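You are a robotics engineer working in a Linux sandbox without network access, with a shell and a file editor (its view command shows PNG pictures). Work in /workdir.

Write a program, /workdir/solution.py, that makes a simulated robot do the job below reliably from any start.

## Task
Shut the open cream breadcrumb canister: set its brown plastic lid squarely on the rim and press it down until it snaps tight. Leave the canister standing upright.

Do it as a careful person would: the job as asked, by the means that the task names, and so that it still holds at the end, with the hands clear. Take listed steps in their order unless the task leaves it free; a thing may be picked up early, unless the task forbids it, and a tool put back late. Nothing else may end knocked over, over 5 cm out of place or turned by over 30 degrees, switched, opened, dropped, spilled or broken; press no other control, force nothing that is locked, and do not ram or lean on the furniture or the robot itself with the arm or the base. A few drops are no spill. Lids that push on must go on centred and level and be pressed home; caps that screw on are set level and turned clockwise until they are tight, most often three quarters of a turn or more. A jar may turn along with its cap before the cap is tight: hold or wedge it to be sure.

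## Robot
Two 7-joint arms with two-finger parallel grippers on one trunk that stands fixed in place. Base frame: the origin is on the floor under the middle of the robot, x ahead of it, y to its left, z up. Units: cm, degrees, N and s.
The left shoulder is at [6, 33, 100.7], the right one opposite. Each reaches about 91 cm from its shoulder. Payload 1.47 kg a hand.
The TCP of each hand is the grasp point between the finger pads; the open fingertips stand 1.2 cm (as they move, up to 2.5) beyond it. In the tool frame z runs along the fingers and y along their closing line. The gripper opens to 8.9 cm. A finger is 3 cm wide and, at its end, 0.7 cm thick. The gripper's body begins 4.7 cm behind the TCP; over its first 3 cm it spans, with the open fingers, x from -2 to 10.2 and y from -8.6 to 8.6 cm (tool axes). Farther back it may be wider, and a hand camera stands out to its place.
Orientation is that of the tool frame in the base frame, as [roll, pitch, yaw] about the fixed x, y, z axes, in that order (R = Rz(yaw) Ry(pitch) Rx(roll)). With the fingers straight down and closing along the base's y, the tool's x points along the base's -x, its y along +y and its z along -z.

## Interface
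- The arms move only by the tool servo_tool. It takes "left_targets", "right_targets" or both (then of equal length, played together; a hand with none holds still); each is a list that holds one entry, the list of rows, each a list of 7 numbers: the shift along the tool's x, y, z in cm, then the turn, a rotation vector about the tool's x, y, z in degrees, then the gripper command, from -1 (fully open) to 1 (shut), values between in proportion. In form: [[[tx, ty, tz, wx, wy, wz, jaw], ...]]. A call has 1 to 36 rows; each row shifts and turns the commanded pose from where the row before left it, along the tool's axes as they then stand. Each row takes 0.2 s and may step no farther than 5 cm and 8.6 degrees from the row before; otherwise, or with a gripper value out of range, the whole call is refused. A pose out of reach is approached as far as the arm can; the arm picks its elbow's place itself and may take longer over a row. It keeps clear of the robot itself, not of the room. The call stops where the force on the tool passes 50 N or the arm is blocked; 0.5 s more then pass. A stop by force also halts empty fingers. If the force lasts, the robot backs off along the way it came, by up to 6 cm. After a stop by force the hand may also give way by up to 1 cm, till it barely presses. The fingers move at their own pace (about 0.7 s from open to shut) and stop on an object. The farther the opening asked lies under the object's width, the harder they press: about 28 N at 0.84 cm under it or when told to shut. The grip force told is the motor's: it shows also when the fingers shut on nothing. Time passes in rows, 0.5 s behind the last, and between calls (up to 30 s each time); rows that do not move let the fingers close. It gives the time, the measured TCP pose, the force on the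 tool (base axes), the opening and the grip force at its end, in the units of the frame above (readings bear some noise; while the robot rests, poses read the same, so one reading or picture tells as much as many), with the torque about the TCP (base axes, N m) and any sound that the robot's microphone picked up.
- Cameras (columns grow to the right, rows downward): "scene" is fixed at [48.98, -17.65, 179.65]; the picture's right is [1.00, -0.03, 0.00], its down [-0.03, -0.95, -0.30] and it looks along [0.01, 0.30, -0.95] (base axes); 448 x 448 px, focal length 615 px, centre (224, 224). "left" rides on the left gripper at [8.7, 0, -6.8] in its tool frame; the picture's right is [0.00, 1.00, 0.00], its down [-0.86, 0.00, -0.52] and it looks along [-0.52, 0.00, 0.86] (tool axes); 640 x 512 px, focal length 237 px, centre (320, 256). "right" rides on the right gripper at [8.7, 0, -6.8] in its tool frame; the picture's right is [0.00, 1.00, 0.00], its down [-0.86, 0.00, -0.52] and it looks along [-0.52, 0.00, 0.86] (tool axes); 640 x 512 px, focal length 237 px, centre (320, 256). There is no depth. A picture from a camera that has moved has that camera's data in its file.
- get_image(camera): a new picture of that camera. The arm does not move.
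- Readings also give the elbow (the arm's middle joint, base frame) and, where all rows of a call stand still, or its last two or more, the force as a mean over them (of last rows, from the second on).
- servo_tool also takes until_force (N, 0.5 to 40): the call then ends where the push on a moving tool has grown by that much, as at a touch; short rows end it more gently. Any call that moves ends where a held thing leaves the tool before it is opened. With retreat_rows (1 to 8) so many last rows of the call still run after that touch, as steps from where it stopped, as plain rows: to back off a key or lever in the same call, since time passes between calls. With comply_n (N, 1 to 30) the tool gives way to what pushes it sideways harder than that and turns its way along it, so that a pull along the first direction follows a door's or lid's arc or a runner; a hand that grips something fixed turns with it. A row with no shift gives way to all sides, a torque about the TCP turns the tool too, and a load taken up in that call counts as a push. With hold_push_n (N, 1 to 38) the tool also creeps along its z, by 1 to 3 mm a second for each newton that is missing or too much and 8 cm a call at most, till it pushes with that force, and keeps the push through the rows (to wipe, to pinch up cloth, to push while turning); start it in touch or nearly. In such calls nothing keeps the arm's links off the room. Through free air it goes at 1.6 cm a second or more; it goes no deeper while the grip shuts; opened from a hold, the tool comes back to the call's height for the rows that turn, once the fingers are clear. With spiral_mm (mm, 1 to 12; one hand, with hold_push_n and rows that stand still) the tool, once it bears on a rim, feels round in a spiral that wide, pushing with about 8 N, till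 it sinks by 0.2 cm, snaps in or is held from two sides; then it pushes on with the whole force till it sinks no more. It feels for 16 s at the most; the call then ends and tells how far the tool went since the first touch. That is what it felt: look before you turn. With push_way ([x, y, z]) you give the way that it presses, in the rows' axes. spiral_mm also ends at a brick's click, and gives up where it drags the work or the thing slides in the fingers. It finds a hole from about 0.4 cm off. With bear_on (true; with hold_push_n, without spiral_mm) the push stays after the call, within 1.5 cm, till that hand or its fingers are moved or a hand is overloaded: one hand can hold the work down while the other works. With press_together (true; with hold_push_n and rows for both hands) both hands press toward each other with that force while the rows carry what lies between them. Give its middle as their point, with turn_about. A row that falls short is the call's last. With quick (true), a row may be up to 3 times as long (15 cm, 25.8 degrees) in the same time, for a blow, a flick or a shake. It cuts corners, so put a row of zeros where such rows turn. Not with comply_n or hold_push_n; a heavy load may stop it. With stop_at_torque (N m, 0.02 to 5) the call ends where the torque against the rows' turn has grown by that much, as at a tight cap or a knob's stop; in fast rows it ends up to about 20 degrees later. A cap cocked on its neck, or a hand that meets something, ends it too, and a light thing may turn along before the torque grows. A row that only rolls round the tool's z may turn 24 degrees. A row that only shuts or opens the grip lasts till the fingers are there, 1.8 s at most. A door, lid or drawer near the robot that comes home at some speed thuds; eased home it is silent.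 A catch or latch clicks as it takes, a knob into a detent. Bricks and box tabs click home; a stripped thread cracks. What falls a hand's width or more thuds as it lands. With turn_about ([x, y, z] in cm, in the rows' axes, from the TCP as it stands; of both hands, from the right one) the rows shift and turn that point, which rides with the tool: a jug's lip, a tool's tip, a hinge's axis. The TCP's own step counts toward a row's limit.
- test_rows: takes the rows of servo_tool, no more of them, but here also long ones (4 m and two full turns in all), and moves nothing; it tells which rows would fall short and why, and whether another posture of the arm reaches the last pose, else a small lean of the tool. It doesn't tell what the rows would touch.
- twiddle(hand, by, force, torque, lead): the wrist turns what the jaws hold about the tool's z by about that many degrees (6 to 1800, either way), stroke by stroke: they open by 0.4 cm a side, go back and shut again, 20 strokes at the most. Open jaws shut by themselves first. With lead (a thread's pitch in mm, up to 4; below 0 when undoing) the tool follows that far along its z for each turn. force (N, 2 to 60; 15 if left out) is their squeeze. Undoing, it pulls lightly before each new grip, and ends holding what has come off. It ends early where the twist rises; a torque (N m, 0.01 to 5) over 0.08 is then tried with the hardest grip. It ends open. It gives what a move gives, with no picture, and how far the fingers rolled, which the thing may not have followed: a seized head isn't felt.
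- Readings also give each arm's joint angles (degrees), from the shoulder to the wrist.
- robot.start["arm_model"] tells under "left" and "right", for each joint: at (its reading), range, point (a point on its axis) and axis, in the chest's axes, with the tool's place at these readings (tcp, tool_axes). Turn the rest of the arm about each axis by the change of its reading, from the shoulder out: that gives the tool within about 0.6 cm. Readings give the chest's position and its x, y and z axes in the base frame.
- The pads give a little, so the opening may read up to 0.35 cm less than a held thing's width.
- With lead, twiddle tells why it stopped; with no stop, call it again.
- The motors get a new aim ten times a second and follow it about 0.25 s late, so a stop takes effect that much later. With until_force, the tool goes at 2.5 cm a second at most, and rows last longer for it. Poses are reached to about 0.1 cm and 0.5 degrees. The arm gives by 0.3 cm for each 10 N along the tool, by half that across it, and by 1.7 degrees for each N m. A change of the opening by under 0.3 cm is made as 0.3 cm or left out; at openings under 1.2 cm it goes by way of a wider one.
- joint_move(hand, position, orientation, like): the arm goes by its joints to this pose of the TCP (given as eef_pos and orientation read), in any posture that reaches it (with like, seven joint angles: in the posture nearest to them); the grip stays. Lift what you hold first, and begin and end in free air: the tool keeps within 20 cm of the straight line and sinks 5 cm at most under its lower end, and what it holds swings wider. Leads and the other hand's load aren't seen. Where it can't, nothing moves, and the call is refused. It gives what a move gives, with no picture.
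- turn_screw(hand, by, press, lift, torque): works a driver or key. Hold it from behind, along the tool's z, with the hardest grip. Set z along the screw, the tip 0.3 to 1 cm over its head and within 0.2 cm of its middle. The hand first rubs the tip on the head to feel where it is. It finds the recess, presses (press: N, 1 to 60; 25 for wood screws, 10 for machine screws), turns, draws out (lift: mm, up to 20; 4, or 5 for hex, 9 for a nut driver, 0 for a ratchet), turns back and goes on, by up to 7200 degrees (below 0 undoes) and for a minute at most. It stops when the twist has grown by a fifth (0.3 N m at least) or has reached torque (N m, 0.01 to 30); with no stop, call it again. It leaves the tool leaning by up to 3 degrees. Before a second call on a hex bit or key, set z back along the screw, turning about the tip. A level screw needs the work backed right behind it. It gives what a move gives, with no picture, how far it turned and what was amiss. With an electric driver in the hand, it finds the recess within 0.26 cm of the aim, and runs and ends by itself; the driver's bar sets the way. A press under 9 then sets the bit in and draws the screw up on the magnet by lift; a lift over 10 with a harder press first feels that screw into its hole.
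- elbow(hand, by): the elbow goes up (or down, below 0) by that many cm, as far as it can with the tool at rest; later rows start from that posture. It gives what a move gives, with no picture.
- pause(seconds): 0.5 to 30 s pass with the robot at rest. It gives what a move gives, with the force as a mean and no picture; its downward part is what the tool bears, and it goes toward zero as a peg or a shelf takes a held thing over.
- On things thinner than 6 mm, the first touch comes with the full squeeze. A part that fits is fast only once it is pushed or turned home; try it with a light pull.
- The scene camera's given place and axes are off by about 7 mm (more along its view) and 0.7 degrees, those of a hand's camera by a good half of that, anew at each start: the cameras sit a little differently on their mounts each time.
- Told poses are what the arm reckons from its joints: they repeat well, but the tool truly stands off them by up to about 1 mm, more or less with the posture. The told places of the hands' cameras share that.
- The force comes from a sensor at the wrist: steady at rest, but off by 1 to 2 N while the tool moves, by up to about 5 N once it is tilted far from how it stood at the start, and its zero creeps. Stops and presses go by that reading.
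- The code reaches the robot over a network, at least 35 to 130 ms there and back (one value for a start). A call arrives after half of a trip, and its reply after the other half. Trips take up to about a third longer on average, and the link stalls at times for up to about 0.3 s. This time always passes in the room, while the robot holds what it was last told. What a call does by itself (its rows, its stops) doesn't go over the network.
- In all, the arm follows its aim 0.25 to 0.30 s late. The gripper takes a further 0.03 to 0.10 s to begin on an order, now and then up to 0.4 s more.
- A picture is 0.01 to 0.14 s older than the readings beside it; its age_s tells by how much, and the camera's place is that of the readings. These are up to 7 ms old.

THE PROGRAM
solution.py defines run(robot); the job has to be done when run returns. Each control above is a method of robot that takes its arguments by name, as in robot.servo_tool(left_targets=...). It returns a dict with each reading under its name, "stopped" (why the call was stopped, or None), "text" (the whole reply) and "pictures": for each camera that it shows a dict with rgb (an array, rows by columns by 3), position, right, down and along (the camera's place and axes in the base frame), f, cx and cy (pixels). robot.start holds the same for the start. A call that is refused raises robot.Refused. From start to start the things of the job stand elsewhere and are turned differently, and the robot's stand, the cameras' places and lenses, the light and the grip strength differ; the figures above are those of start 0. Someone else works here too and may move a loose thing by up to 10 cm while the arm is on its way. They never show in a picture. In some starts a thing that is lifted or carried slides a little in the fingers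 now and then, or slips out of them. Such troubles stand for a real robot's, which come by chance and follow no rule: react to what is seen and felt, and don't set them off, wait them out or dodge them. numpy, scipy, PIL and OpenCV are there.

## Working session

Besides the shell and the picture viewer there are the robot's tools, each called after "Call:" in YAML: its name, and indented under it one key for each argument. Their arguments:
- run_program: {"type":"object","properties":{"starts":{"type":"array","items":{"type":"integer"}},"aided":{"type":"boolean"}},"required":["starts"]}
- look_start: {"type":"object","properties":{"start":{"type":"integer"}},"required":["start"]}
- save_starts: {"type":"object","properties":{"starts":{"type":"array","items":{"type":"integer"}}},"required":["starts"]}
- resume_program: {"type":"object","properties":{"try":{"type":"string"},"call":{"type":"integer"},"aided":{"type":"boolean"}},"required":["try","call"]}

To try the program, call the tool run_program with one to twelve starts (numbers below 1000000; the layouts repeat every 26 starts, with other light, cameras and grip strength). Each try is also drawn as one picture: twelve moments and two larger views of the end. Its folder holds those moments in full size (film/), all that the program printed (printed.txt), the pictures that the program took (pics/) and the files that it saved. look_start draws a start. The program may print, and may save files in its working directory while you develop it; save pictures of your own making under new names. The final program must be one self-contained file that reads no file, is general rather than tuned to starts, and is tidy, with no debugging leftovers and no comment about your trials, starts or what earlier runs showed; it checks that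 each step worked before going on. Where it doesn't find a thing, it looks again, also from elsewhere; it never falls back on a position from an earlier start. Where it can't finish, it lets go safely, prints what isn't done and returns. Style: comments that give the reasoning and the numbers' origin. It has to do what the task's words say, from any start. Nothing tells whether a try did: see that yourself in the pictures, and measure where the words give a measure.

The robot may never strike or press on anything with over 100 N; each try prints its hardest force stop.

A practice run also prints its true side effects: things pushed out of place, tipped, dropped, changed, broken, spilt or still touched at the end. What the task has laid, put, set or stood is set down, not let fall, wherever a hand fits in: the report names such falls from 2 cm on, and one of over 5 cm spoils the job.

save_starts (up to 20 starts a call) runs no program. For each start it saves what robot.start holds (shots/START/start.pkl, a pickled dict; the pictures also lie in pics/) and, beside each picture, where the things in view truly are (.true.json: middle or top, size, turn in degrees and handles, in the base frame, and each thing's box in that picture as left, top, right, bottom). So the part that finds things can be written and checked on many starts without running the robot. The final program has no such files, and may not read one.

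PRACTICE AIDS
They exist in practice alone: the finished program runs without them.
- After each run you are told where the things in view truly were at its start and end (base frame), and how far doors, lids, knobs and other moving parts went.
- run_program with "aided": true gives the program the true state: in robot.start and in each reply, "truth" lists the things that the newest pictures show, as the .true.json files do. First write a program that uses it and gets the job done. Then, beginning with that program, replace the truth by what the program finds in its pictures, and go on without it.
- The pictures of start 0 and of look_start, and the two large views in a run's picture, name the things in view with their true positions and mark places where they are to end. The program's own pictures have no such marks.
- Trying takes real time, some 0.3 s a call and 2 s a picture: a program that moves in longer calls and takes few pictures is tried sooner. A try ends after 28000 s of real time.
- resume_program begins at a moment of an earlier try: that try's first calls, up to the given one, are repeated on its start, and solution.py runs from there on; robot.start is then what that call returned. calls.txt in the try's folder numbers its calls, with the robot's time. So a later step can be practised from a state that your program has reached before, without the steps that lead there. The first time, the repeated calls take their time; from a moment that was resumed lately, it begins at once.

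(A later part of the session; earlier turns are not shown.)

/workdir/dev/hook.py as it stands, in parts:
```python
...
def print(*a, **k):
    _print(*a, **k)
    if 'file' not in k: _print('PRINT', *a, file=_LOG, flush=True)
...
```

```bash
cd /workdir; grep -E "^EV" runs/042_start4/log.txt | cut -c1-120; grep -A3 "EV drop -50" runs/042_start4/log.txt | cut -c1-160 | tail -2; echo; sed 's/  */ /g; s/place_lid\///; s/<genexpr>\///' runs/041_start10/log.txt | grep -v "rim seen" | grep -E "measure_rim lid|== pick|## off|try_seat servo . n3[0-9] |check_rim lid|try_seat/see_held/see_lid IMG" | cut -c1-190 | head -60
```

```text
EV drop 0 11.0 [ 68.08  15.91 101.98]
EV drop 50 11.0 [ 76.13  14.96 102.  ]
EV drop -50 3.0 [ 63.56  22.79 102.01]
EV giveup the lid is no longer to be found
166  servo l n14  [ 62.98  22.9  108.07] [179.9 -45.   -9.9] F [-0.5  0.1  0.5] w 8.88 q [35, -8, -24, 127, -10, 15, 7] t 263.6  
167 locate_lid/search servo l n1  [ 61.53  23.1  109.92] [179.9 -45.   -9.9] F [-0.1 -0.3  0.4] w 8.88 q [34, -12, -23, 128, -12, 19, 9] t 264.4  

 == measure_rim lid [52.13 -0.2 91.21] rim [ 72.72 20.94 101.86] tilt 0.0 held None None [ 0.06 0.16 0.5 0.14 -0.38 0.2 ]
 == pick lid [52.23 -0.34 90.82] rim [ 72.53 20.98 102. ] tilt 0.0 held [-0.56 0.07 1.46] None [ 0.08 0.28 0.29 0.15 -0.44 0.27]
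 == check_rim lid [ 64.7 13.18 105.02] rim [ 72.63 21.21 102. ] tilt 0.0 held [-0.52 0.39 1.57] None 
63 try_seat/see_held/see_lid IMG left true lid [ 72.7 21.7 103.4 0. ] rim [ 72.7 21.1 102. 0. ]
66 try_seat/see_held/see_lid IMG left true lid [ 72.7 21.3 103.5 0. ] rim [ 72.7 21.1 102. 0. ]
70 try_seat/see_held/see_lid IMG left true lid [ 72.7 21.4 103.5 0. ] rim [ 72.7 21.1 102. 0. ]
76 try_seat/see_held/see_lid IMG left true lid [ 72.7 21.2 103.4 0. ] rim [ 72.7 21.1 102. 0. ]
77 try_seat servo l n36 {'until_f': 2} [ 71.66 21.29 104.08] [-179.9 -57. -10.1] F [0. 0. 0.8] w 8.84 q [13, 12, 1, 119, 24, -9, -22] t 112.4 stopped in row 15 (left hand): the force on the 
 ## off [-0.07 -0.12 0.81]
81 try_seat/see_held/see_lid IMG left true lid [ 72.9 21.4 103.5 0. ] rim [ 72.7 21.1 102. 0. ]
82 try_seat servo l n36 {'until_f': 2} [ 71.93 21.4 104.09] [-179.8 -57. -10.1] F [ 0.5 -0.1 0.7] w 8.84 q [13, 13, 1, 118, 24, -8, -22] t 119.6 stopped in row 15 (left hand): the force on t
 ## off [0.2 0.01 0.81]
86 try_seat/see_held/see_lid IMG left true lid [ 72.8 21.5 103.5 0. ] rim [ 72.7 21.1 102. 0. ]
89 try_seat/see_held/see_lid IMG left true lid [ 72.8 21.5 103.5 0. ] rim [ 72.7 21.1 102. 0. ]
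92 try_seat/see_held/see_lid IMG left true lid [ 72.8 21.4 103.5 0. ] rim [ 72.7 21.1 102. 0. ]
93 try_seat servo l n36 {'until_f': 2} [ 71.81 21.47 104.06] [-179.9 -57. -10.1] F [0. 0.2 0.7] w 8.84 q [13, 12, 1, 118, 24, -9, -22] t 132.1 stopped in row 15 (left hand): the force on the
 ## off [0.08 0.09 0.77]
97 try_seat/see_held/see_lid IMG left true lid [ 72.7 21.5 103.5 0. ] rim [ 72.7 21.1 102. 0. ]
98 try_seat servo l n36 {'until_f': 2} [ 71.76 21.5 104.09] [-179.9 -57. -10.1] F [ 0.2 -0.4 0.6] w 8.84 q [12, 12, 2, 119, 24, -9, -22] t 139.4 stopped in row 16 (left hand): the force on t
 ## off [0.04 0.1 0.76]
102 try_seat/see_held/see_lid IMG left true lid [ 72.5 21.3 103.5 1. ] rim [ 72.7 21.1 102. 0. ]
105 try_seat/see_held/see_lid IMG left true lid [ 72.6 21.4 103.5 0. ] rim [ 72.7 21.1 102. 0. ]
108 try_seat/see_held/see_lid IMG left true lid [ 72.6 21.3 103.4 0. ] rim [ 72.7 21.1 102. 0. ]
111 try_seat/see_held/see_lid IMG left true lid [ 72.5 21.3 103.4 0. ] rim [ 72.7 21.1 102. 0. ]
112 try_seat servo l n36 {'until_f': 2} [ 71.54 21.41 104.07] [179.8 -57.1 -10. ] F [0. 0. 0.6] w 8.84 q [10, 12, 4, 119, 24, -9, -22] t 153.9 stopped in row 15 (left hand): the force on the
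 ## off [-0.18 0.05 0.75]
116 try_seat/see_held/see_lid IMG left true lid [ 72.6 21.2 103.6 0. ] rim [ 72.7 21.1 102. 0. ]
121 try_seat/see_held/see_lid IMG left true lid [ 72.7 21.3 103.4 0. ] rim [ 72.7 21.1 102. 0. ]
124 try_seat/see_held/see_lid IMG left true lid [ 72.7 21.2 103.4 0. ] rim [ 72.7 21.1 102. 0. ]
127 try_seat/see_held/see_lid IMG left true lid [ 72.7 21.2 103.5 0. ] rim [ 72.7 21.1 102. 0. ]
128 try_seat servo l n36 {'until_f': 2} [ 71.67 21.29 104.11] [-179.3 -57. -10.8] F [0.3 0. 0.5] w 8.84 q [13, 12, 1, 119, 24, -9, -22] t 170.0 stopped in row 15 (left hand): the force on th
 ## off [-0.04 -0.08 0.81]
133 try_seat/see_held/see_lid IMG left true lid [ 72.8 21.2 103.4 0. ] rim [ 72.7 21.1 102. 0. ]
136 try_seat/see_held/see_lid IMG left true lid [ 72.8 21.2 103.4 0. ] rim [ 72.7 21.1 102. 0. ]
140 try_seat/see_held/see_lid IMG left true lid [ 72.7 21.1 103.5 0. ] rim [ 72.7 21.1 102. 0. ]
144 try_seat/see_held/see_lid IMG left true lid [ 72.8 21.2 103.4 0. ] rim [ 72.7 21.1 102. 0. ]
145 try_seat servo l n36 {'until_f': 2} [ 71.88 21.31 104.07] [179.8 -56.9 -10. ] F [-0.1 0. 0.4] w 8.84 q [12, 12, 2, 118, 24, -8, -23] t 188.3 stopped in row 12 (left hand): the force on t
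 ## off [ 0.13 -0.07 0.76]
 == measure_rim lid [52.14 -0.75 90.89] rim [ 72.51 20.96 102.05] tilt 0.0 held None None [ 0.08 0.28 0.29 0.15 -0.44 0.27]
 == pick lid [52.4 -1.08 90.75] rim [ 72.57 20.95 102.01] tilt 0.0 held [-0.42 0.07 1.66] None [ 0.07 0.24 0.35 0.15 -0.42 0.25]
 == check_rim lid [ 64.94 12.98 105.24] rim [ 72.57 20.95 102.01] tilt 0.0 held [-0.45 0.04 1.76] None 
197 try_seat/see_held/see_lid IMG left true lid [ 72.6 21.2 103.5 1. ] rim [ 72.7 21.1 102. 0. ]
200 try_seat/see_held/see_lid IMG left true lid [ 72.6 21.1 103.5 1. ] rim [ 72.7 21.1 102. 0. ]
201 try_seat servo l n36 {'until_f': 2} [ 71.46 21.16 103.64] [180. -57.1 -10.4] F [-0.1 0.1 0.5] w 8.71 q [-17, 22, 44, 99, 103, -20, -109] t 284.5 stopped in row 25 (left hand): the force 
 ## off [ 0.07 -0.05 0.3 ]
```

```bash
cd /workdir; sed 's/  */ /g; s/place_lid\///; s/<genexpr>\///' runs/041_start10/log.txt | awk '/== pick/{f=1} f' | head -42 | cut -c1-200; grep -n "see_held lid" runs/041_start10/log.txt | sed 's/.*held/held/' | tr -s ' ' | tr '\n' ' '
```

```text
 == pick lid [52.23 -0.34 90.82] rim [ 72.53 20.98 102. ] tilt 0.0 held [-0.56 0.07 1.46] None [ 0.08 0.28 0.29 0.15 -0.44 0.27]
52 canister_unmoved IMG scene true lid [52.4 -0.3 91. 0. ] rim [ 72.7 21.1 102. 0. ]
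 rim seen None
 == canister_unmoved lid [52.23 -0.34 90.82] rim [ 72.53 20.98 102. ] tilt 0.0 held [-0.56 0.07 1.46] False 
53 check_rim servo l n15 [ 51.5 0.29 106.39] [-179.7 -56.8 -35.5] F [0. 0.1 0. ] w 8.84 q [31, -9, 8, 140, 16, -8, -13] t 87.4 
54 check_rim servo l n6 [ 63.73 12.93 106.61] [-179.9 -57.3 -19.4] F [-0.8 -2.3 1.2] w 8.84 q [31, 0, -9, 130, 17, -8, -15] t 89.3 
55 check_rim servo l n1 [ 63.76 13.41 106.53] [179.5 -56.9 -18.5] F [-0.7 -2.4 0.8] w 8.84 q [31, 0, -9, 130, 18, -7, -16] t 90.2 
57 check_rim/see_held/see_lid IMG left true lid [ 64.8 13.3 105.2 0. ] rim [ 72.7 21.1 102. 0. ]
 == see_held lid [ 64.7 13.18 105.02] rim [ 72.53 20.98 102. ] tilt 0.0 held [-0.52 0.39 1.57] 
 rim seen [ 72.63 21.21 101.82]
58 check_rim servo l n4 [ 71.78 21.67 105.46] [-179.6 -56.9 -10.2] F [ 0.2 0.1 -0.1] w 8.84 q [18, 11, -4, 118, 23, -6, -20] t 93.3 
 == check_rim lid [ 64.7 13.18 105.02] rim [ 72.63 21.21 102. ] tilt 0.0 held [-0.52 0.39 1.57] None 
59 try_seat servo l n3 {'until_f': 8.0} [ 71.61 21.64 104.73] [-179.7 -57. -10.3] F [ 0. -0.3 -0.2] w 8.84 q [14, 11, 0, 119, 24, -8, -22] t 94.6 
60 try_seat servo l n1 {'until_f': 8.0} [ 71.73 21.91 104.67] [179.4 -57.1 -9.4] F [ 0. 0.1 -0.1] w 8.84 q [10, 12, 4, 119, 24, -8, -22] t 95.6 
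61 try_seat servo l n1 {'until_f': 8.0} [ 71.7 21.76 104.53] [-179.7 -57. -10.7] F [-0.1 0.1 0.1] w 8.84 q [9, 12, 5, 119, 24, -8, -23] t 96.5 
63 try_seat/see_held/see_lid IMG left true lid [ 72.7 21.7 103.4 0. ] rim [ 72.7 21.1 102. 0. ]
 == see_held lid [ 72.6 21.58 103.24] rim [ 72.63 21.21 102. ] tilt 0.0 held [-0.58 0.02 1.47] 
64 try_seat servo l n2 {'until_f': 8.0} [ 71.69 21.39 104.66] [-179.7 -57. -10.2] F [ 0. 0.1 -0.1] w 8.84 q [16, 12, -2, 118, 24, -8, -21] t 99.1 
66 try_seat/see_held/see_lid IMG left true lid [ 72.7 21.3 103.5 0. ] rim [ 72.7 21.1 102. 0. ]
 == see_held lid [ 72.6 21.18 103.33] rim [ 72.63 21.21 102. ] tilt 0.0 held [-0.61 0.02 1.48] 
67 try_seat servo l n1 {'until_f': 8.0} [ 71.71 21.32 104.53] [179.4 -57.1 -9.4] F [-0.1 0. -0.1] w 8.84 q [13, 12, 1, 118, 24, -8, -22] t 101.4 
68 try_seat servo l n1 {'until_f': 8.0} [ 71.7 21.46 104.67] [-179.7 -57. -10.2] F [ 0. -0.1 -0.2] w 8.84 q [15, 12, -1, 118, 24, -8, -21] t 102.3 
70 try_seat/see_held/see_lid IMG left true lid [ 72.7 21.4 103.5 0. ] rim [ 72.7 21.1 102. 0. ]
 == see_held lid [ 72.61 21.29 103.35] rim [ 72.63 21.21 102. ] tilt 0.0 held [-0.59 0.01 1.48] 
71 try_seat servo l n1 {'until_f': 8.0} [ 71.82 21.35 104.62] [-179.7 -57. -10.2] F [ 0.1 -0.2 -0.2] w 8.84 q [15, 12, -2, 118, 24, -8, -21] t 104.5 
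72 try_seat servo l n1 {'until_f': 8.0} [ 71.65 21.27 104.6 ] [179.4 -57.1 -10. ] F [-0.1 -0.2 -0.2] w 8.84 q [10, 12, 4, 118, 24, -8, -22] t 105.4 
73 try_seat servo l n1 {'until_f': 8.0} [ 71.81 21.57 104.63] [-179.7 -57. -10.2] F [ 0.1 0.3 -0.3] w 8.84 q [14, 12, 0, 118, 24, -8, -22] t 106.5 
74 try_seat servo l n1 {'until_f': 8.0} [ 71.65 21.29 104.59] [-179.8 -57. -10.2] F [-0.1 -0.1 -0.2] w 8.84 q [15, 12, -2, 119, 24, -8, -21] t 107.3 
76 try_seat/see_held/see_lid IMG left true lid [ 72.7 21.2 103.4 0. ] rim [ 72.7 21.1 102. 0. ]
 == see_held lid [ 72.56 21.09 103.25] rim [ 72.63 21.21 102. ] tilt 0.0 held [-0.56 0.04 1.47] 
77 try_seat servo l n36 {'until_f': 2} [ 71.66 21.29 104.08] [-179.9 -57. -10.1] F [0. 0. 0.8] w 8.84 q [13, 12, 1, 119, 24, -9, -22] t 112.4 stopped in row 15 (left hand): the force on the tool chang
 ## off [-0.07 -0.12 0.81]
 == try_seat lid [ 72.56 21.09 102.81] rim [ 72.63 21.21 102. ] tilt 0.0 held [-0.56 0.04 1.47] False 
78 try_seat servo l n1 [ 71.62 21.3 104.95] [-179.7 -56.9 -10.2] F [ 0. -0.2 -0.4] w 8.84 q [17, 11, -3, 118, 23, -7, -21] t 113.3 
79 try_seat servo l n2 {'until_f': 8.0} [ 71.9 21.39 104.59] [-179.8 -57. -10.2] F [ 0. -0.4 -0.1] w 8.84 q [14, 12, -1, 118, 24, -8, -21] t 114.3 
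81 try_seat/see_held/see_lid IMG left true lid [ 72.9 21.4 103.5 0. ] rim [ 72.7 21.1 102. 0. ]
 == see_held lid [ 72.8 21.24 103.3 ] rim [ 72.63 21.21 102. ] tilt 0.0 held [-0.58 0.02 1.47] 
82 try_seat servo l n36 {'until_f': 2} [ 71.93 21.4 104.09] [-179.8 -57. -10.1] F [ 0.5 -0.1 0.7] w 8.84 q [13, 13, 1, 118, 24, -8, -22] t 119.6 stopped in row 15 (left hand): the force on the tool ch
 ## off [0.2 0.01 0.81]
 == try_seat lid [ 72.83 21.22 102.81] rim [ 72.63 21.21 102. ] tilt 0.0 held [-0.58 0.02 1.47] False 
83 try_seat servo l n1 [ 71.94 21.36 104.99] [179.3 -57. -9.4] F [ 0.1 -0.3 -0.1] w 8.84 q [14, 12, 0, 118, 24, -7, -21] t 120.9 
84 try_seat servo l n2 {'until_f': 8.0} [ 71.82 21.56 104.57] [-179.8 -56.9 -10.2] F [-0.1 -0.4 -0.2] w 8.84 q [14, 12, 0, 118, 24, -8, -22] t 122.0 
held [-0.37 0.09 1.82]  held [-0.6 0.02 1.37]  held [-0.56 0.07 1.46]  held [-0.52 0.39 1.57]  held [-0.58 0.02 1.47]  held [-0.61 0.02 1.48]  held [-0.59 0.01 1.48]  held [-0.56 0.04 1.47]  held [-0.58 0.02 1.47]  held [-0.6 0.03 1.46]  held [-0.59 0.04 1.45]  held [-0.58 0.01 1.47]  held [-0.61 0.03 1.5 ]  held [-0.6 0.03 1.49]  held [-0.57 0.01 1.48]  held [-0.58 0.05 1.5 ]  held [-0.6 -0.01 1.49]  held [-0.56 0.04 1.45]  held [-0.58 0.02 1.5 ]  held [-0.57 0.03 1.49]  held [-0.59 0. 1.49]  held [-0.6 0.02 1.48]  held [-0.6 0. 1.5]  held [-0.58 0.03 1.46]  held [-0.61 0.01 1.47]  held [-0.39 0.07 1.81]  held [-0.62 0.02 1.34]  held [-0.42 0.07 1.66]  held [-0.45 0.04 1.76]  held [-0.45 0.06 1.72]  held [-0.47 0.04 1.73]  
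```

```bash
cd /workdir; sed -n '52,58p' runs/041_start10/calls.txt; cat > solution.py <<'EOF'
def run(robot):
    def show(t, r): print(t, r.get('time'), r.get('left_eef_pos'), r.get('left_orientation'), r.get('left_wrist_force'), r.get('left_joint angles'))
    show('start', robot.start)
    for k in range(4):
        show('pause', robot.pause(seconds=0.5))
        r = robot.get_image(camera='left'); show('image', r)
    print(sorted(r), r['pictures']['left'].get('age_s'))
EOF
```

```text
52 82.9 s get_image
53 87.4 s servo_tool
54 89.3 s servo_tool
55 90.2 s servo_tool
56 91.3 s pause
57 91.4 s get_image
58 93.3 s servo_tool
```

Call:
resume_program:
  try: "041_start10"
  call: 54
  aided: true

```text
start 10: the program ran to its end; ended at 95 s after 8 calls; force stops 0; side effects: crumb can/cap is still touched; picture: runs/043_start10/film.png
truly, at the start (base frame, cm): breadcrumb canister middle [72.7, 21.1, 96.0], turned -165.0 degrees; breadcrumb canister lid middle [52.3, 0.0, 90.4], turned -135.0 degrees
truly, at the end (base frame, cm): breadcrumb canister middle [72.7, 21.1, 96.0], turned -165.0 degrees; breadcrumb canister lid middle [65.0, 13.4, 104.5], turned -117.0 degrees; top right drawer unit drawer middle [60.7, -4.1, 78.1], slid to 0.0 (shut 0.0, open 47.5); baking tray middle [78.8, -12.4, 90.9], turned -135.0 degrees
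truly, parts that move: top right drawer unit drawer slides from 0 (shut) to 475 (open) mm: 0 at the start, 0 to 0 on the way, 0 at the end; second right drawer unit drawer slides from 0 (shut) to 475 (open) mm: 0 at the start, 0 to 0 on the way, 0 at the end; third right drawer unit drawer slides from 0 (shut) to 475 (open) mm: 0 at the start, 0 to 0 on the way, 0 at the end
start 89.3 [63.74, 12.92, 106.61] [-179.9, -57.3, -19.4] [-0.8, -2.3, 1.2] [31.2, 0.2, -9.2, 130.1, 16.7, -7.9, -15.1]
pause 90.4 [63.77, 13.31, 106.56] [179.7, -57.3, -18.8] [-0.6, 0.7, 0.7] [31.2, 0.0, -9.3, 130.4, 17.1, -7.9, -15.3]
image None None None None None
pause 91.9 [63.79, 13.32, 106.5] [179.8, -57.2, -18.8] [-0.1, 0.4, 0.3] [31.1, 0.0, -9.3, 130.4, 17.1, -7.9, -15.3]
image None None None None None
pause 93.2 [63.89, 13.29, 106.33] [-179.7, -57.1, -19.4] [1.2, 0.1, -0.4] [31.1, 0.4, -9.4, 130.2, 16.3, -7.9, -14.9]
image None None None None None
pause 94.6 [63.79, 13.37, 106.47] [179.8, -57.2, -18.8] [-0.6, 0.6, -0.2] [31.1, 0.0, -9.3, 130.4, 17.1, -7.9, -15.3]
image None None None None None
['pictures', 'stopped', 'taken', 'text', 'truth'] 0.022
```

```bash
cd /workdir && wc -l dev/core.py && sed -n 1,330p dev/core.py
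```

```text
1073 dev/core.py
"""Shut the breadcrumb canister: set its lid squarely on the rim and press it until it snaps.

One hand does the job, leaning forward so that its camera looks straight down on what it holds.
It measures the rim, takes the lid by its side, lowers it into its seat, lets go and presses it
home with the shut fingertips. The work goes in rounds that each begin with a look at the lid, so
a lid that has slipped, lies cocked or upside down, or was moved is simply taken up from there.

Units are cm, degrees and N, places are in the base frame, and the place of the lid or the rim is
the middle of its top.
"""
import copy

import cv2
import numpy as np
from scipy.ndimage import gaussian_filter1d, map_coordinates
from scipy.optimize import least_squares
from scipy.signal import fftconvolve
from scipy.spatial.transform import Rotation

UP = np.array([0.0, 0.0, 1.0])
LEVEL = Rotation.identity()

# The sizes of the two things, as a hand's camera measures them.
LID_R, LID_H = 4.41, 0.9    # radius of the lid's outline, and its height
CAN_R, CAN_H = 4.2, 12.0    # the canister's outer radius, and its height
RIM_R = 4.1                 # middle of the bright line that its 0.2 cm wall shows from above
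SEAT = 0.5                  # a centred lid sinks this far over the rim before it is pressed

# The robot, from its description and its arm model.
SHOULDER = {'left': np.array([6.0, 33.0, 100.7]), 'right': np.array([6.0, -33.0, 100.7])}
OPENING = 8.88
FINGER_HALF_WIDTH = 1.5
TIP_OPEN, TIP_SHUT = 1.29, 2.49     # how far the fingertips stand beyond the TCP
# Half the outline of the leaning hand below the rim's height, as (ahead of, beside) the lid that it
# takes: camera, fingers, linkage, and the forearm, which is cranked sideways behind the wrist.
HALF_PLAN = [(3.6, 3.5), (1.4, 5.5), (-2.1, 8.6), (-13, 8.6), (-19, 11), (-38, 11)]
HAND_PLAN = np.float32(HALF_PLAN + [(x, -y) for x, y in reversed(HALF_PLAN)])

# How far from its shoulder an arm works over the rim, by the hand's lean from straight down. At 45
# degrees the camera is right above a held lid, so that lean is taken wherever it reaches.
REACH = {45.0: 84.0, 57.0: 88.5}
HELD_WIDTH = 8.15   # the jaws read 8.6 to 8.85 cm on the lid; below this they have lost it

TRAVEL = 6.0        # TCP over the rim in transit: 3 cm are left under the fingers or a held lid
BESIDE = 4.5        # the same for a close look at the rim, with half of that room
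HOVER = 1.0         # a carried lid passes this far over the rim, so that a slip is no real fall
GUARD = 8.0         # force that ends a move near things; the sensor is off by 2 N while moving
ROUNDS = 30         # a slip, a missed seat, a moved thing or turning the lid each take a round


class Setback(Exception):
    """A step did not work; the job goes on from a fresh look."""


class GiveUp(Exception):
    """The job cannot be finished."""


# ------------------------------------------------------------------------------------ geometry

def level(v):
    """The horizontal part of a vector."""
    return np.array([v[0], v[1], 0.0])


def span(a, b):
    """Horizontal distance between two places."""
    return float(np.linalg.norm(level(a - b)))


def bearing(v):
    return float(np.degrees(np.arctan2(v[1], v[0])))


def heading(yaw):
    return np.array([np.cos(np.radians(yaw)), np.sin(np.radians(yaw)), 0.0])


def at_height(place, z):
    return np.array([place[0], place[1], z])


def ring(centre, radius, n=120):
    return centre + radius * np.array([heading(yaw) for yaw in np.arange(n) * 360 / n])


def tool_axes(yaw, lean, roll=0.0):
    """Fingers leaning from straight down toward `yaw`, closing level, with the camera on top."""
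    return Rotation.from_euler('ZYZ', [yaw, 180 - lean, 180 + roll], degrees=True).as_matrix()


def straight_rows(start, end, step):
    """Rows from one pose (place, axes) to another, of at most `step` cm and 6 degrees each."""
    shift = end[0] - start[0]
    turn = Rotation.from_matrix(start[1].T @ end[1]).as_rotvec(degrees=True)
    n = int(max(np.linalg.norm(shift) / step, np.linalg.norm(turn) / 6)) + 1
    frames = [start[1] @ Rotation.from_rotvec(turn * k / n, degrees=True).as_matrix()
              for k in range(n)]
    return [np.r_[frame.T @ shift, turn] / n for frame in frames]


def low_corner(lean, tip):
    """The lowest edge of the leaning fingers, as (ahead of, below) the TCP."""
    s, c = np.sin(np.radians(lean)), np.cos(np.radians(lean))
    return tip * s - FINGER_HALF_WIDTH * c, tip * c + FINGER_HALF_WIDTH * s


# -------------------------------------------------------------------------------------- vision

class View:
    """A picture with its camera; `mount` corrects the told camera by a shift and a turn."""

    def __init__(self, picture, mount=np.zeros(6)):
        rgb = picture['rgb'].astype(np.float32)
        # Most of the room is grey, so the median hue is the camera's colour cast.
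        sample = rgb.reshape(-1, 3)[::7]
        self.rgb = rgb / np.median((sample + 1) / (sample.mean(1, keepdims=True) + 1), axis=0)
        self.size = np.array(rgb.shape[1::-1])
        self.f = picture['f']
        self.middle = np.array([picture['cx'], picture['cy']]) - 0.5
        self.told_eye = np.array(picture['position'], float)
        self.told_axes = np.column_stack([picture[k] for k in ('right', 'down', 'along')])
        self.eye, self.axes = self.mounted(mount)

    def mounted(self, mount):
        turn = Rotation.from_rotvec(mount[3:], degrees=True).as_matrix()
        return self.told_eye + self.told_axes @ mount[:3], self.told_axes @ turn

    def remounted(self, place, mount):
        """Where a place measured in this view lies if the camera is mounted otherwise."""
        eye, axes = self.mounted(mount)
        return eye + axes @ np.linalg.solve(self.axes, place - self.eye)

    def untilted(self, centre, tilt):
        """This view of a world turned about `centre`, in which a thing with that tilt is level."""
        view, back = copy.copy(self), tilt.as_matrix().T
        view.eye, view.axes = centre + back @ (self.eye - centre), back @ self.axes
        return view

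    def project(self, points):
        local = (points - self.eye) @ self.axes
        return self.middle + self.f * local[..., :2] / np.maximum(local[..., 2:], 1e-3)

    def on_plane(self, pixels, z):
        """Where the pixels' rays meet the level plane at height z."""
        xy = (pixels - self.middle) / self.f
        rays = np.column_stack([xy, np.ones(len(xy))]) @ self.axes.T
        return self.eye + rays * (z - self.eye[2]) / np.minimum(rays[:, 2:], -1e-3)

    def colour(self, centre, *radii):
        """The median colour on level circles round a place."""
        pixels = self.project(np.vstack([ring(centre, radius, 36) for radius in radii]))
        u, v = np.clip(np.round(pixels), 0, self.size - 1).astype(int).T
        return np.median(self.rgb[v, u], axis=0)

    def hue(self, centre):
        """log(red / green) and log(green / blue) inside a circle of the things' size."""
        return -np.diff(np.log(self.colour(centre, 1.5, 2.5, 3.3) + 6))

    def trace(self, image, outline, reach, detector):
        """The pixels where `detector` answers best, within `reach` px across an outline."""
        pixels = self.project(outline)
        along = np.roll(pixels, -1, 0) - np.roll(pixels, 1, 0)
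        along /= np.linalg.norm(along, axis=1, keepdims=True) + 1e-9
        across = along[:, ::-1] * [1, -1]
        across *= np.sign(np.sum(across * (pixels - pixels.mean(0))))
        steps = np.arange(-reach - 4, reach + 4.1, 0.25)     # 4 px more for the filters' ends
        lines = pixels[:, None] + steps[:, None] * across[:, None]
        profiles = np.mean([map_coordinates(image, (lines + k * along[:, None]).T[::-1], order=1,
                                            mode='nearest').T for k in (-1.5, 0, 1.5)], axis=0)
        answer = detector(profiles)[:, 16:-16]
        best = answer.argmax(1)
        found = lines[np.arange(len(lines)), best + 16]
        good = (answer.max(1) > 1) & (best > 0) & (best < answer.shape[1] - 1)
        return found[good & np.all((found > 2) & (found < self.size - 3), axis=1)]


def fit_circle(views, centre, radius, depths, trace):
    """Fit a circle of known radius; its apparent size gives its height.

    In one view it is taken as level; with more, its tilt is fitted too. `depths` are the heights
    under the top at which the thing adds to its outline. Returns the middle, the tilt and the
    share of the outline that was found within 0.8 px.
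    """
    def tilt(x):
        return Rotation.from_rotvec([*x[3:], 0], degrees=True) if len(x) > 3 else LEVEL

    def levelled(x):
        return [view.untilted(x[:3], tilt(x)) for view in views] if len(x) > 3 else views

    def misfit(x, traces, scales):
        misses = []
        for view, pixels, scale in zip(levelled(x), traces, scales):
            radii = [np.linalg.norm(view.on_plane(pixels, x[2] - depth)[:, :2] - x[:2], axis=1)
                     for depth in depths]
            misses.append((np.min(radii, axis=0) - radius) * scale)
        return np.concatenate(misses)

    x = centre if len(views) == 1 else np.r_[centre, 0, 0]
    # The outline is sought in ever narrower bands, given as shares of the radius.
    for band in (0.16, 0.08, 0.04, 0.0) if len(views) == 1 else (0.16, 0.16, 0.08, 0.04, 0.0):
        distances = np.array([(x[:3] - view.eye) @ view.axes[:, 2] for view in views])
        if distances.min() < 5:
            return centre, LEVEL, 0.0
        scales = [view.f / distance for view, distance in zip(views, distances)]
        reach = max(2, round(band * radius * max(scales)))
        traces = [trace(view, x[:3], reach) for view in levelled(x)]
        if min(map(len, traces)) < 30:
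            return centre, LEVEL, 0.0
        for soft in (reach / 3, 0.5):
            x = least_squares(misfit, x, args=(traces, scales), loss='cauchy', f_scale=soft).x
    return x[:3], tilt(x), np.sum(np.abs(misfit(x, traces, scales)) < 0.8) / 120 / len(views)


def brown_blobs(view):
    """Rough places of the lid, were it one of the reddish brown patches in the picture."""
    r, g, b = np.moveaxis(np.log(cv2.GaussianBlur(view.rgb, (0, 0), 1.2) + 6), -1, 0)
    brown = (r - g) - 0.4 * np.abs(g - b)       # lid 0.25 to 0.45; floor, tray, crumbs below 0.15
    thinnest = cv2.getStructuringElement(cv2.MORPH_ELLIPSE, (13, 13))   # drops the label's bands
    for threshold in (0.2, 0.1, 0.3):
        mask = cv2.morphologyEx(np.uint8(brown > threshold), cv2.MORPH_OPEN, thinnest)
        for contour in cv2.findContours(mask, cv2.RETR_EXTERNAL, cv2.CHAIN_APPROX_NONE)[0]:
            if cv2.contourArea(contour) > 400:
                # A level circle stays a circle on any level plane; only its size changes.
                flat = view.on_plane(contour[:, 0].astype(float), view.eye[2] - 100) - view.eye
                (x, y), radius = cv2.minEnclosingCircle(np.float32(flat[:, :2]))
                yield view.eye + np.array([x, y, -100]) * LID_R / radius


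def trace_lid(view, top, reach):
    """The lid's outline: where the picture ceases to be reddish."""
    outline = ring(top, LID_R)
    # Where the lid's side faces the camera, the outline is its lower edge.
    outline[np.sum((outline - top) * (view.eye - outline), axis=1) > 0, 2] -= LID_H
    return view.trace(view.rgb[..., 0] - view.rgb[..., 1], outline, reach,
                      lambda profiles: -3 * gaussian_filter1d(profiles, 4, order=1))


def trace_lid_top(view, top, reach):
    """The part of that outline where the lid's side is hidden, and so the top edge for certain."""
    pixels = trace_lid(view, top, reach)
    points = view.on_plane(pixels, top[2])
    return pixels[np.sum((points - top) * (view.eye - points), axis=1) < 0]


def find_lid(view, guess=None):
    """The place of the lid, taken as level, or None."""
    best, best_share = None, 0.62
    for rough in ([] if guess is None else [guess]) + list(brown_blobs(view)):
        top, _, share = fit_circle([view], rough, LID_R, (0, LID_H / 2, LID_H), trace_lid)
        red, yellow = view.hue(top)
        # The lid's red is 0.3 to 0.55; tomato red lies above 0.75.
        if share > best_share and max(0.15, 0.8 * yellow) < red < 0.7:
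            best, best_share = top, share
        if best_share > 0.9:
            break
    return best


def shows_underside(view, lid):
    """The lid's top is evenly lit; inside its skirt it is a quarter darker than 1 cm farther in."""
    return view.colour(lid, 3.8, 3.95).sum() < 0.88 * view.colour(lid, 2.6, 2.9).sum()


def round_edges(view, cream, z):
    """Rough places of the rim: where edges close a circle of its size near height z."""
    cell = 0.12
    corners = view.on_plane(view.size * np.array([(0, 0), (0, 1), (1, 0), (1, 1.0)]), z)[:, :2]
    sight = 1.6 * (view.eye[2] - z) + CAN_R     # beyond 58 degrees a circle is too flat to use
    low = np.maximum(corners.min(0), view.eye[:2] - sight)
    high = np.minimum(corners.max(0), view.eye[:2] + sight)
    if np.any(high - low < 2 * CAN_R):
        return
    x, y = np.meshgrid(np.arange(low[0], high[0], cell), np.arange(low[1], high[1], cell))
    pixels = np.float32(view.project(np.dstack([x, y, np.full_like(x, z)])))
    plan = cv2.remap(cream, pixels, None, cv2.INTER_LINEAR, borderMode=cv2.BORDER_REPLICATE)
    dy, dx = np.gradient(cv2.GaussianBlur(plan, (0, 0), 1.0))
    # Squaring the gradient drops its sign, so the score is 1 if all edges on the circle run along
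    # it, whatever lies behind them, and near 0 on the speckled counter.
    edges = (dx + 1j * dy) ** 2 / (dx ** 2 + dy ** 2 + 1.5 ** 2)
    grid = np.arange(-45, 46) * cell
    offset = grid + 1j * grid[:, None]
    sizes = (0.86, 0.93, 1.0, 1.07, 1.14)       # the height may be some cm off
    scores = []
    for size in sizes:
        band = np.exp(-0.5 * ((np.abs(offset) - size * RIM_R) / 0.18) ** 2)
        kernel = band * np.exp(-2j * np.angle(offset)) / band.sum()
        scores.append(fftconvolve(edges, kernel, mode='same').real)
    scores = np.array(scores)
    for _ in range(5):
        k, i, j = np.unravel_index(scores.argmax(), scores.shape)
        if scores[k, i, j] < 0.3:
            return
        yield view.eye + (np.array([x[i, j], y[i, j], z]) - view.eye) / sizes[k]
        scores[:, np.hypot(x - x[i, j], y - y[i, j]) < 2.5] = 0


def find_rim(view, z):
    """The place of the open canister's rim, which is expected near height z, or None."""
    if view.eye[2] < z + 8:
        return None
    r, g, b = np.moveaxis(view.rgb, -1, 0)
    bright = (r + g - b) / 2

    def trace(view, top, reach):
        return view.trace(bright, ring(top, RIM_R), reach,
                          lambda p: gaussian_filter1d(p, 2.5) - gaussian_filter1d(p, 6))

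    for rough in round_edges(view, bright - 0.3 * b, z):
        top, _, share = fit_circle([view], rough, RIM_R, (0,), trace)
        red, yellow = view.hue(top)
        # Inner wall and crumbs are yellowish (0.25 to 0.45) with little red, unlike the lid.
        if share > 0.55 and abs(top[2] - z) < 5 and yellow > max(0.1, 1.2 * red):
            return top
    return None


def fit_mount(rim_sightings, lid_touch=None):
    """How the hand's camera sits on its mount, from several views of the rim.

    Only the right mount puts the rim in one place in all views. They leave the shift along the
    fingers open; a sighting of the lid with its height as found by touch settles that.
    Returns the mount and the largest disagreement that is left between the views.
    """
    def misses(x):
        return np.array([view.remounted(rim, x[:6]) - x[6:] for view, rim in rim_sightings])

    def errors(x):
        # Each term is divided by its spread: the mount is off by about 0.4 cm and 0.4 degrees,
        # and a circle's size tells its height less well than its outline tells its middle.
```

```bash
cd /workdir && sed -n 330,720p dev/core.py
```

```text
        # and a circle's size tells its height less well than its outline tells its middle.
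        terms = [x[:6] / 0.4, (misses(x) / [0.03, 0.03, 0.08]).ravel()]
        if lid_touch:
            view, lid, z = lid_touch
            terms.append([(view.remounted(lid, x[:6])[2] - z) / 0.06])
        return np.concatenate(terms)

    x = least_squares(errors, np.r_[np.zeros(6), rim_sightings[-1][1]]).x
    return x[:6], np.abs(misses(x)[:, :2]).max()


# ----------------------------------------------------------------------------------------- arms

class Senses:
    """The robot's newest readings and the sounds heard so far, shared by both arms."""

    def __init__(self, reading):
        self.reading = reading
        self.heard = ''


class Arm:
    """One arm with its hand and camera."""

    def __init__(self, robot, side, senses):
        self.robot, self.side, self.senses = robot, side, senses
        self.shoulder = SHOULDER[side]
        self.jaw = -1.0
        self.lean = min(REACH)
        self.leaning = False        # it starts with its fingers straight down
        self.mount = np.zeros(6)
        self.height_doubt = 1.3     # how far off its camera may be about heights

    def read(self, name):
        return np.array(self.senses.reading[f'{self.side}_{name}'], float)

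    @property
    def place(self):
        return self.read('eef_pos')

    @property
    def axes(self):
        return Rotation.from_euler('xyz', self.read('orientation'), degrees=True).as_matrix()

    def call(self, control, **arguments):
        """Run a control, note what it tells, and return why it was stopped, if it was."""
        try:
            reply = control(**arguments)
        except self.robot.Refused as refusal:
            raise Setback(f'a move was refused ({refusal})') from None
        self.senses.reading = reply
        self.senses.heard += str(reply.get('heard', ''))
        return reply['stopped']

    def play(self, rows, **options):
        for i in range(0, len(rows), 36):
            options[f'{self.side}_targets'] = [[[*map(float, row), self.jaw]
                                                for row in rows[i:i + 36]]]
            stopped = self.call(self.robot.servo_tool, **options)
            if stopped:
                return stopped
        return None

    def look(self):
        # The arm still creeps by half a millimetre when a move returns.
        self.call(self.robot.pause, seconds=0.5)
        return View(self.robot.get_image(camera=self.side)['pictures'][self.side], self.mount)

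    def load(self):
        """The downward force that the resting hand bears, with the sensor's offset in it."""
        self.call(self.robot.pause, seconds=1.0)
        return -self.read('wrist_force')[2]

    def set_opening(self, width):
        self.jaw = 1 - 2 * width / OPENING
        self.play([np.zeros(6)])

    def outward(self, place):
        """The yaw that keeps the whole arm in one upright plane through its shoulder."""
        return bearing(place - self.shoulder)

    def head_for(self, place, axes, step, corner=None, **options):
        """Go straight toward a pose, or round a corner, where a still row lets the arm catch up.

        Rows count from the measured pose, so errors don't add up.
        """
        start, rows = (self.place, self.axes), []
        if corner is not None:
            rows = straight_rows(start, (corner, self.axes), step) + [np.zeros(6)]
            start = corner, self.axes
        return self.play(rows + straight_rows(start, (place, axes), step), **options)

    def go(self, place, axes=None, step=3.0, within=0.4, guarded=False):
        """Go to a pose, by default leaning outward, and make sure that the hand got there."""
        axes = tool_axes(self.outward(place), self.lean) if axes is None else axes
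        options = {'until_force': GUARD} if guarded else {}
        for _ in range(4):
            stopped = self.head_for(place, axes, step, **options)
            if stopped:
                raise Setback(f'a move was stopped ({stopped})')
            miss = np.linalg.norm(self.place - place)
            skew = np.degrees(Rotation.from_matrix(self.axes.T @ axes).magnitude())
            if miss < within and skew < 1:
                return
        if miss > within + 0.2 or skew > 2:
            raise Setback(f'the {self.side} hand stays {miss:.1f} cm short of a pose')

    def touch_down(self, z, axes, step):
        """Sink until something is touched, at height z at the lowest; tells whether it was."""
        # The arm lags and gives, so it aims 0.5 cm deeper; 2 N is just above the sensor's error.
        return bool(self.head_for(at_height(self.place, z - 0.5), axes, step, until_force=2))

    def rise(self, z):
        """Straight up to at least height z; after a push the first move only takes the load off."""
        for _ in range(3):
            if self.place[2] < z - 0.5:
                self.head_for(at_height(self.place, z), self.axes, 1.0)

    def swing_to(self, place, lean):
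        """Reach a leaning pose by the joints, elbow up, where straight moves are followed best."""
        def angle(a, b, facing):
            cosine = (a * a + b * b - facing * facing) / (2 * a * b)
            return np.degrees(np.arccos(np.clip(cosine, -1, 1)))

        # From the arm model: the wrist lies 24.67 cm behind the TCP and 7.6 cm off its axis; upper
        # arm and forearm are 29.77 and 35.11 cm long, and cranked by 10.16 and 12.75 degrees.
        s, c = np.sin(np.radians(lean)), np.cos(np.radians(lean))
        out = span(place, self.shoulder) - 24.67 * s - 7.6 * c
        up = place[2] - self.shoulder[2] + 24.67 * c - 7.6 * s
        upper, fore, chord = 29.77, 35.11, np.hypot(out, up)
        lift = np.degrees(np.arctan2(out, up)) - angle(upper, chord, fore) - 10.16
        bend = 180 - angle(upper, fore, chord) + 10.16 + 12.75
        yaw = self.outward(place)
        joints = np.array([yaw if self.side == 'right' else -yaw, lift, 0, bend, 0,
                           180 - lean - lift - bend, 0])
        angles = Rotation.from_matrix(tool_axes(yaw, lean)).as_euler('xyz', degrees=True)
        stopped = self.call(self.robot.joint_move, hand=self.side, position=place.tolist(),
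                            orientation=angles.tolist(), like=joints.tolist())
        self.leaning = True
        if stopped:
            raise Setback(f'a move was stopped ({stopped})')

    def hover(self, place, z):
        """Bring the camera, which is 2 cm ahead of the TCP, as nearly over a place as it goes."""
        # The arm reaches less far higher up, and cannot fold up closer than 36 cm.
        reach = REACH[self.lean] - 0.4 * (z - self.shoulder[2])
        distance = np.clip(span(place, self.shoulder) - 2, 36, reach)
        self.go(at_height(self.shoulder + distance * heading(self.outward(place)), z))

    def park(self):
        """High in front of its own shoulder: clear of the counter, the other arm and the view."""
        sign = np.sign(self.shoulder[1])
        place = self.shoulder + [29, 7 * sign, 23]
        if self.leaning:
            self.rise(place[2] - 8)
            self.swing_to(place, 15)    # leaning more, the elbow would have no room
        else:
            self.head_for(place, tool_axes(180 + 35 * sign, 0), 3.0)


# ------------------------------------------------------------------------------------------ job

class Job:
    def __init__(self, robot):
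        self.robot = robot
        self.senses = Senses(robot.start)
        self.arms = [Arm(robot, side, self.senses) for side in SHOULDER]
        self.arm = None             # the arm that does the job
        self.rim = self.lid = None  # where they were last seen
        self.tilt = LEVEL           # the lid's
        self.upside_down = False
        self.home = None            # where the lid was first found: free counter for certain
        self.missed_at = None       # where the lid lay when it last could not be taken
        self.rim_sightings = []     # the views that fix the working hand's camera
        self.held = None            # the lid's place in the tool's frame while it is held
        self.grip_lean = None       # the hand's lean at which the held lid is level
        self.set_on_before = False  # whether the lid was ever let go as seated
        self.pressed = False        # whether the lid was pressed since it was last set down

    def on_canister(self):
        return self.lid[2] > self.rim[2] - 2

    def seated(self):
        """Seated, the lid is level and SEAT lower; caught on the rim, it tilts SEAT / its width."""
        return (self.on_canister() and self.lid[2] < self.rim[2] + LID_H - SEAT / 2
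                and np.degrees(self.tilt.magnitude()) < 2.5 and not self.upside_down)

    def snapped(self):
        return 'snap' in self.senses.heard

    # Finding the things

    def scene(self):
        return View(self.robot.get_image(camera='scene')['pictures']['scene'])

    def first_views(self):
        """The pictures at hand, then the scene with the arms aside, then each hand from above."""
        for camera in ('scene', 'left', 'right'):
            yield View(self.robot.start['pictures'][camera])
        for arm in self.arms:
            arm.park()
        yield self.scene()
        for arm in self.arms:
            for yaw in (0, -35 * np.sign(arm.shoulder[1])):
                arm.swing_to(arm.shoulder + 52 * heading(yaw) + 23 * UP, arm.lean)
                yield arm.look()
            arm.park()

    def survey(self):
        """Find both things roughly. The lid lies on the counter and so tells the rim's height."""
        views = []
        for view in self.first_views():
            views.append(view)
            if self.lid is None:
                self.lid = self.home = find_lid(view)
            while views and self.lid is not None:
                self.rim = find_rim(views.pop(0), self.lid[2] - LID_H + CAN_H)
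                if self.rim is not None:
                    return
        raise GiveUp('the lid was not found' if self.lid is None else 'the canister was not found')

    def search(self, find, last, name):
        """Look for a thing from over its last place, then from higher up and from all round it."""
        arm = self.arm
        stations = [(last, TRAVEL + 2), (last, TRAVEL + 8)]
        stations += [(place, TRAVEL + 8) for place in ring(last, 16, 5)]
        arm.rise(self.rim[2] + TRAVEL)
        for place, height in stations + [(None, None)]:
            if place is not None:
                arm.hover(place, self.rim[2] + height)
            view = self.scene() if place is None else arm.look()
            found = find(view)
            if found is not None:
                return found, view
        raise GiveUp(f'the {name} is no longer to be found')

    def search_rim(self, last):
        return self.search(lambda view: find_rim(view, self.rim[2]), last, 'canister')[0]

    def locate_lid(self):
        """See from right above the lid which side is up, and with a slanting view how it tilts."""
        def find(view):
            lid = find_lid(view)
            return lid if lid is not None and -CAN_H - 3 < lid[2] - self.rim[2] < 4 else None

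        arm = self.arm
        for _ in range(3):
            last = self.lid
            self.lid, above = self.search(find, last, 'lid')
            if span(last, self.lid) < 4:
                break
        self.upside_down = shows_underside(above, self.lid)
        # About 30 degrees off upright, and from a little to one side, which needs less room.
        way = heading(arm.outward(self.lid) + 30)
        arm.hover(self.lid - 0.55 * (above.eye[2] - self.lid[2]) * way, self.rim[2] + TRAVEL)
        self.lid, self.tilt, share = fit_circle([above, arm.look()], self.lid, LID_R, (0,),
                                                trace_lid_top)
        if share < 0.6:
            raise Setback('the two views of the lid disagree')
        # From this far the tilt is good to 4 degrees; a prop only 1 cm high gives nearly 7.
        if not self.on_canister() and (np.degrees(self.tilt.magnitude()) < 7
                                       or span(self.lid, self.home) < 2):
            self.tilt = LEVEL
        if self.seated() or (self.on_canister() and span(self.lid, self.rim) > CAN_R):
            self.rim = at_height(self.lid, self.rim[2])     # the lid shows where the canister is

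    def stand_off(self):
        """The TCP's place from which the rim shows beside a held lid.

        It lies toward the lid's first place, so over the counter; 11 cm off, so that the lid
        hides none of the rim; and at most 65 degrees round from behind, or a finger would.
        """
        outward = self.arm.outward(self.rim)
        side = np.clip((bearing(self.rim - self.home) - outward + 180) % 360 - 180, -65, 65)
        return self.rim - heading(outward) - 11 * heading(outward + side) + BESIDE * UP

    def measure_rim(self):
        """Measure the rim; the first time from five poses, which gives the camera's true mount.

        The last pose is the one in which the lid is to be set on, so that what error is left in
        the camera and the arm is the same for the rim and for the held lid, and cancels.
        """
        arm = self.arm
        self.rim = self.search_rim(self.rim)
        if span(self.rim, arm.shoulder) > REACH[arm.lean]:
            raise Setback('the canister stands too far for this hand')
        outward = arm.outward(self.rim)
        ahead = heading(outward)
        poses = [(self.rim - 8 * ahead + 13 * UP, None),
                 (self.rim - 2.5 * ahead + 8 * UP, tool_axes(outward, arm.lean, 35)),
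                 (self.rim - 2.5 * ahead + 8 * UP, tool_axes(outward, arm.lean, -35)),
                 (self.stand_off(), None),
                 (self.rim - ahead + BESIDE * UP, None)]
        sightings = []
        for place, axes in poses[-1:] if self.rim_sightings else poses:
            arm.go(place, axes)
            view = arm.look()
            rim = find_rim(view, self.rim[2])
            if rim is None or span(rim, self.rim) > 2:
                raise Setback('the canister is not where it was')
            sightings.append((view, rim))
        if not self.rim_sightings:
            mount, disagreement = fit_mount(sightings)
            if disagreement > 0.15:
                raise Setback('the views of the rim disagree')
            arm.mount, self.rim_sightings = mount, sightings
        self.rim = view.remounted(rim, arm.mount)

    def see_lid(self, tolerance):
        """Measure the lid anew, at its known tilt; it has to be about where it is expected."""
        view = self.arm.look()
        lid = find_lid(view.untilted(self.lid, self.tilt), self.lid)
        if lid is None or span(lid, self.lid) > tolerance or abs(lid[2] - self.lid[2]) > 1.5:
            raise Setback('the lid is not where it should be')
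        self.lid = self.lid + self.tilt.apply(lid - self.lid)
        return view

    # Choosing an arm and keeping it clear of the canister

    def clearance(self, place, yaw):
        """The room between the canister and a hand that holds the lid at a place beside it."""
        x, y, _ = span(self.rim, place) * heading(bearing(self.rim - place) - yaw)
        return -cv2.pointPolygonTest(HAND_PLAN, (float(x), float(y)), True) - CAN_R

    def wrist_turn(self, arm, *places):
        """The least turn from outward that keeps the hand clear at these places, or None."""
        low = [place for place in places if place[2] < self.rim[2] - 2]
        for turn in sorted(range(-90, 91, 5), key=abs):
            if all(self.clearance(place, arm.outward(places[0]) + turn) > 0.8 for place in low):
                return turn
        return None

    def free_place(self):
        """The lid's first place, or beyond it so as to leave the hand room beside the canister."""
        away = heading(bearing(self.home - self.rim))
        return self.rim + max(span(self.home, self.rim), 15) * away - (CAN_H - LID_H) * UP

    def furthest(self, way, limit):
        """How far the lid can be carried along a way while it and the hand stay 1.5 cm clear."""
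        for distance in np.arange(0, limit, 0.5):
            place = self.lid + (distance + 0.5) * way
            if min(self.clearance(place, self.arm.outward(place)),
                   span(place, self.rim) - LID_R - CAN_R) < 1.5:
                return distance
        return limit

    def best_arm(self):
        """The arm that reaches both things with the least stretch and turn, and its lean."""
        options = []
        for arm in self.arms:
            stretch = max(span(self.lid, arm.shoulder), span(self.rim, arm.shoulder))
            turn = self.wrist_turn(arm, self.lid)
            leans = [lean for lean in REACH if lean >= arm.lean and stretch < REACH[lean]]
            if leans:
                # In degrees of wrist turn: a nearly straight arm follows badly, and a change of
                # arms costs the camera's calibration.
                cost = 120 if turn is None else abs(turn)
                cost += 0.2 * stretch + 3 * max(stretch - 76, 0) + 35 * (arm is not self.arm)
                options.append((cost, arm, min(leans)))
        if not options:
            raise GiveUp('no hand reaches both the lid and the canister')
        return min(options, key=lambda option: option[0])[1:]

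    def come_over_lid(self):
        """By the joints, high over both things, as such a move may sink by 5 cm."""
        arm, z = self.arm, self.rim[2] + 13
        arm.rise(z)
        arm.swing_to(at_height(self.lid - 6 * heading(arm.outward(self.lid)), z), arm.lean)

    def change_arm(self):
        """Bring the best arm over the counter, unless it is there; tells whether it had to."""
        arm, lean = self.best_arm()
        if (arm, lean) == (self.arm, arm.lean):
            return False
        for other in self.arms:
            if other is not arm:
                other.park()
        arm.lean = lean
        self.arm, self.rim_sightings, arm.height_doubt = arm, [], 1.3
        self.come_over_lid()
        return True

    # Taking and leaving the lid

    def feel_counter(self, view, axes):
        """Touch the counter behind the lid; its height completes the camera's mount."""
        arm = self.arm
        lid_over_tcp = LID_H - low_corner(self.grip_lean, TIP_OPEN)[1]
        if not arm.touch_down(self.lid[2] - lid_over_tcp - arm.height_doubt, axes, 0.12):
            raise Setback('the fingers found no counter behind the lid')
        top = arm.place[2] + lid_over_tcp
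```

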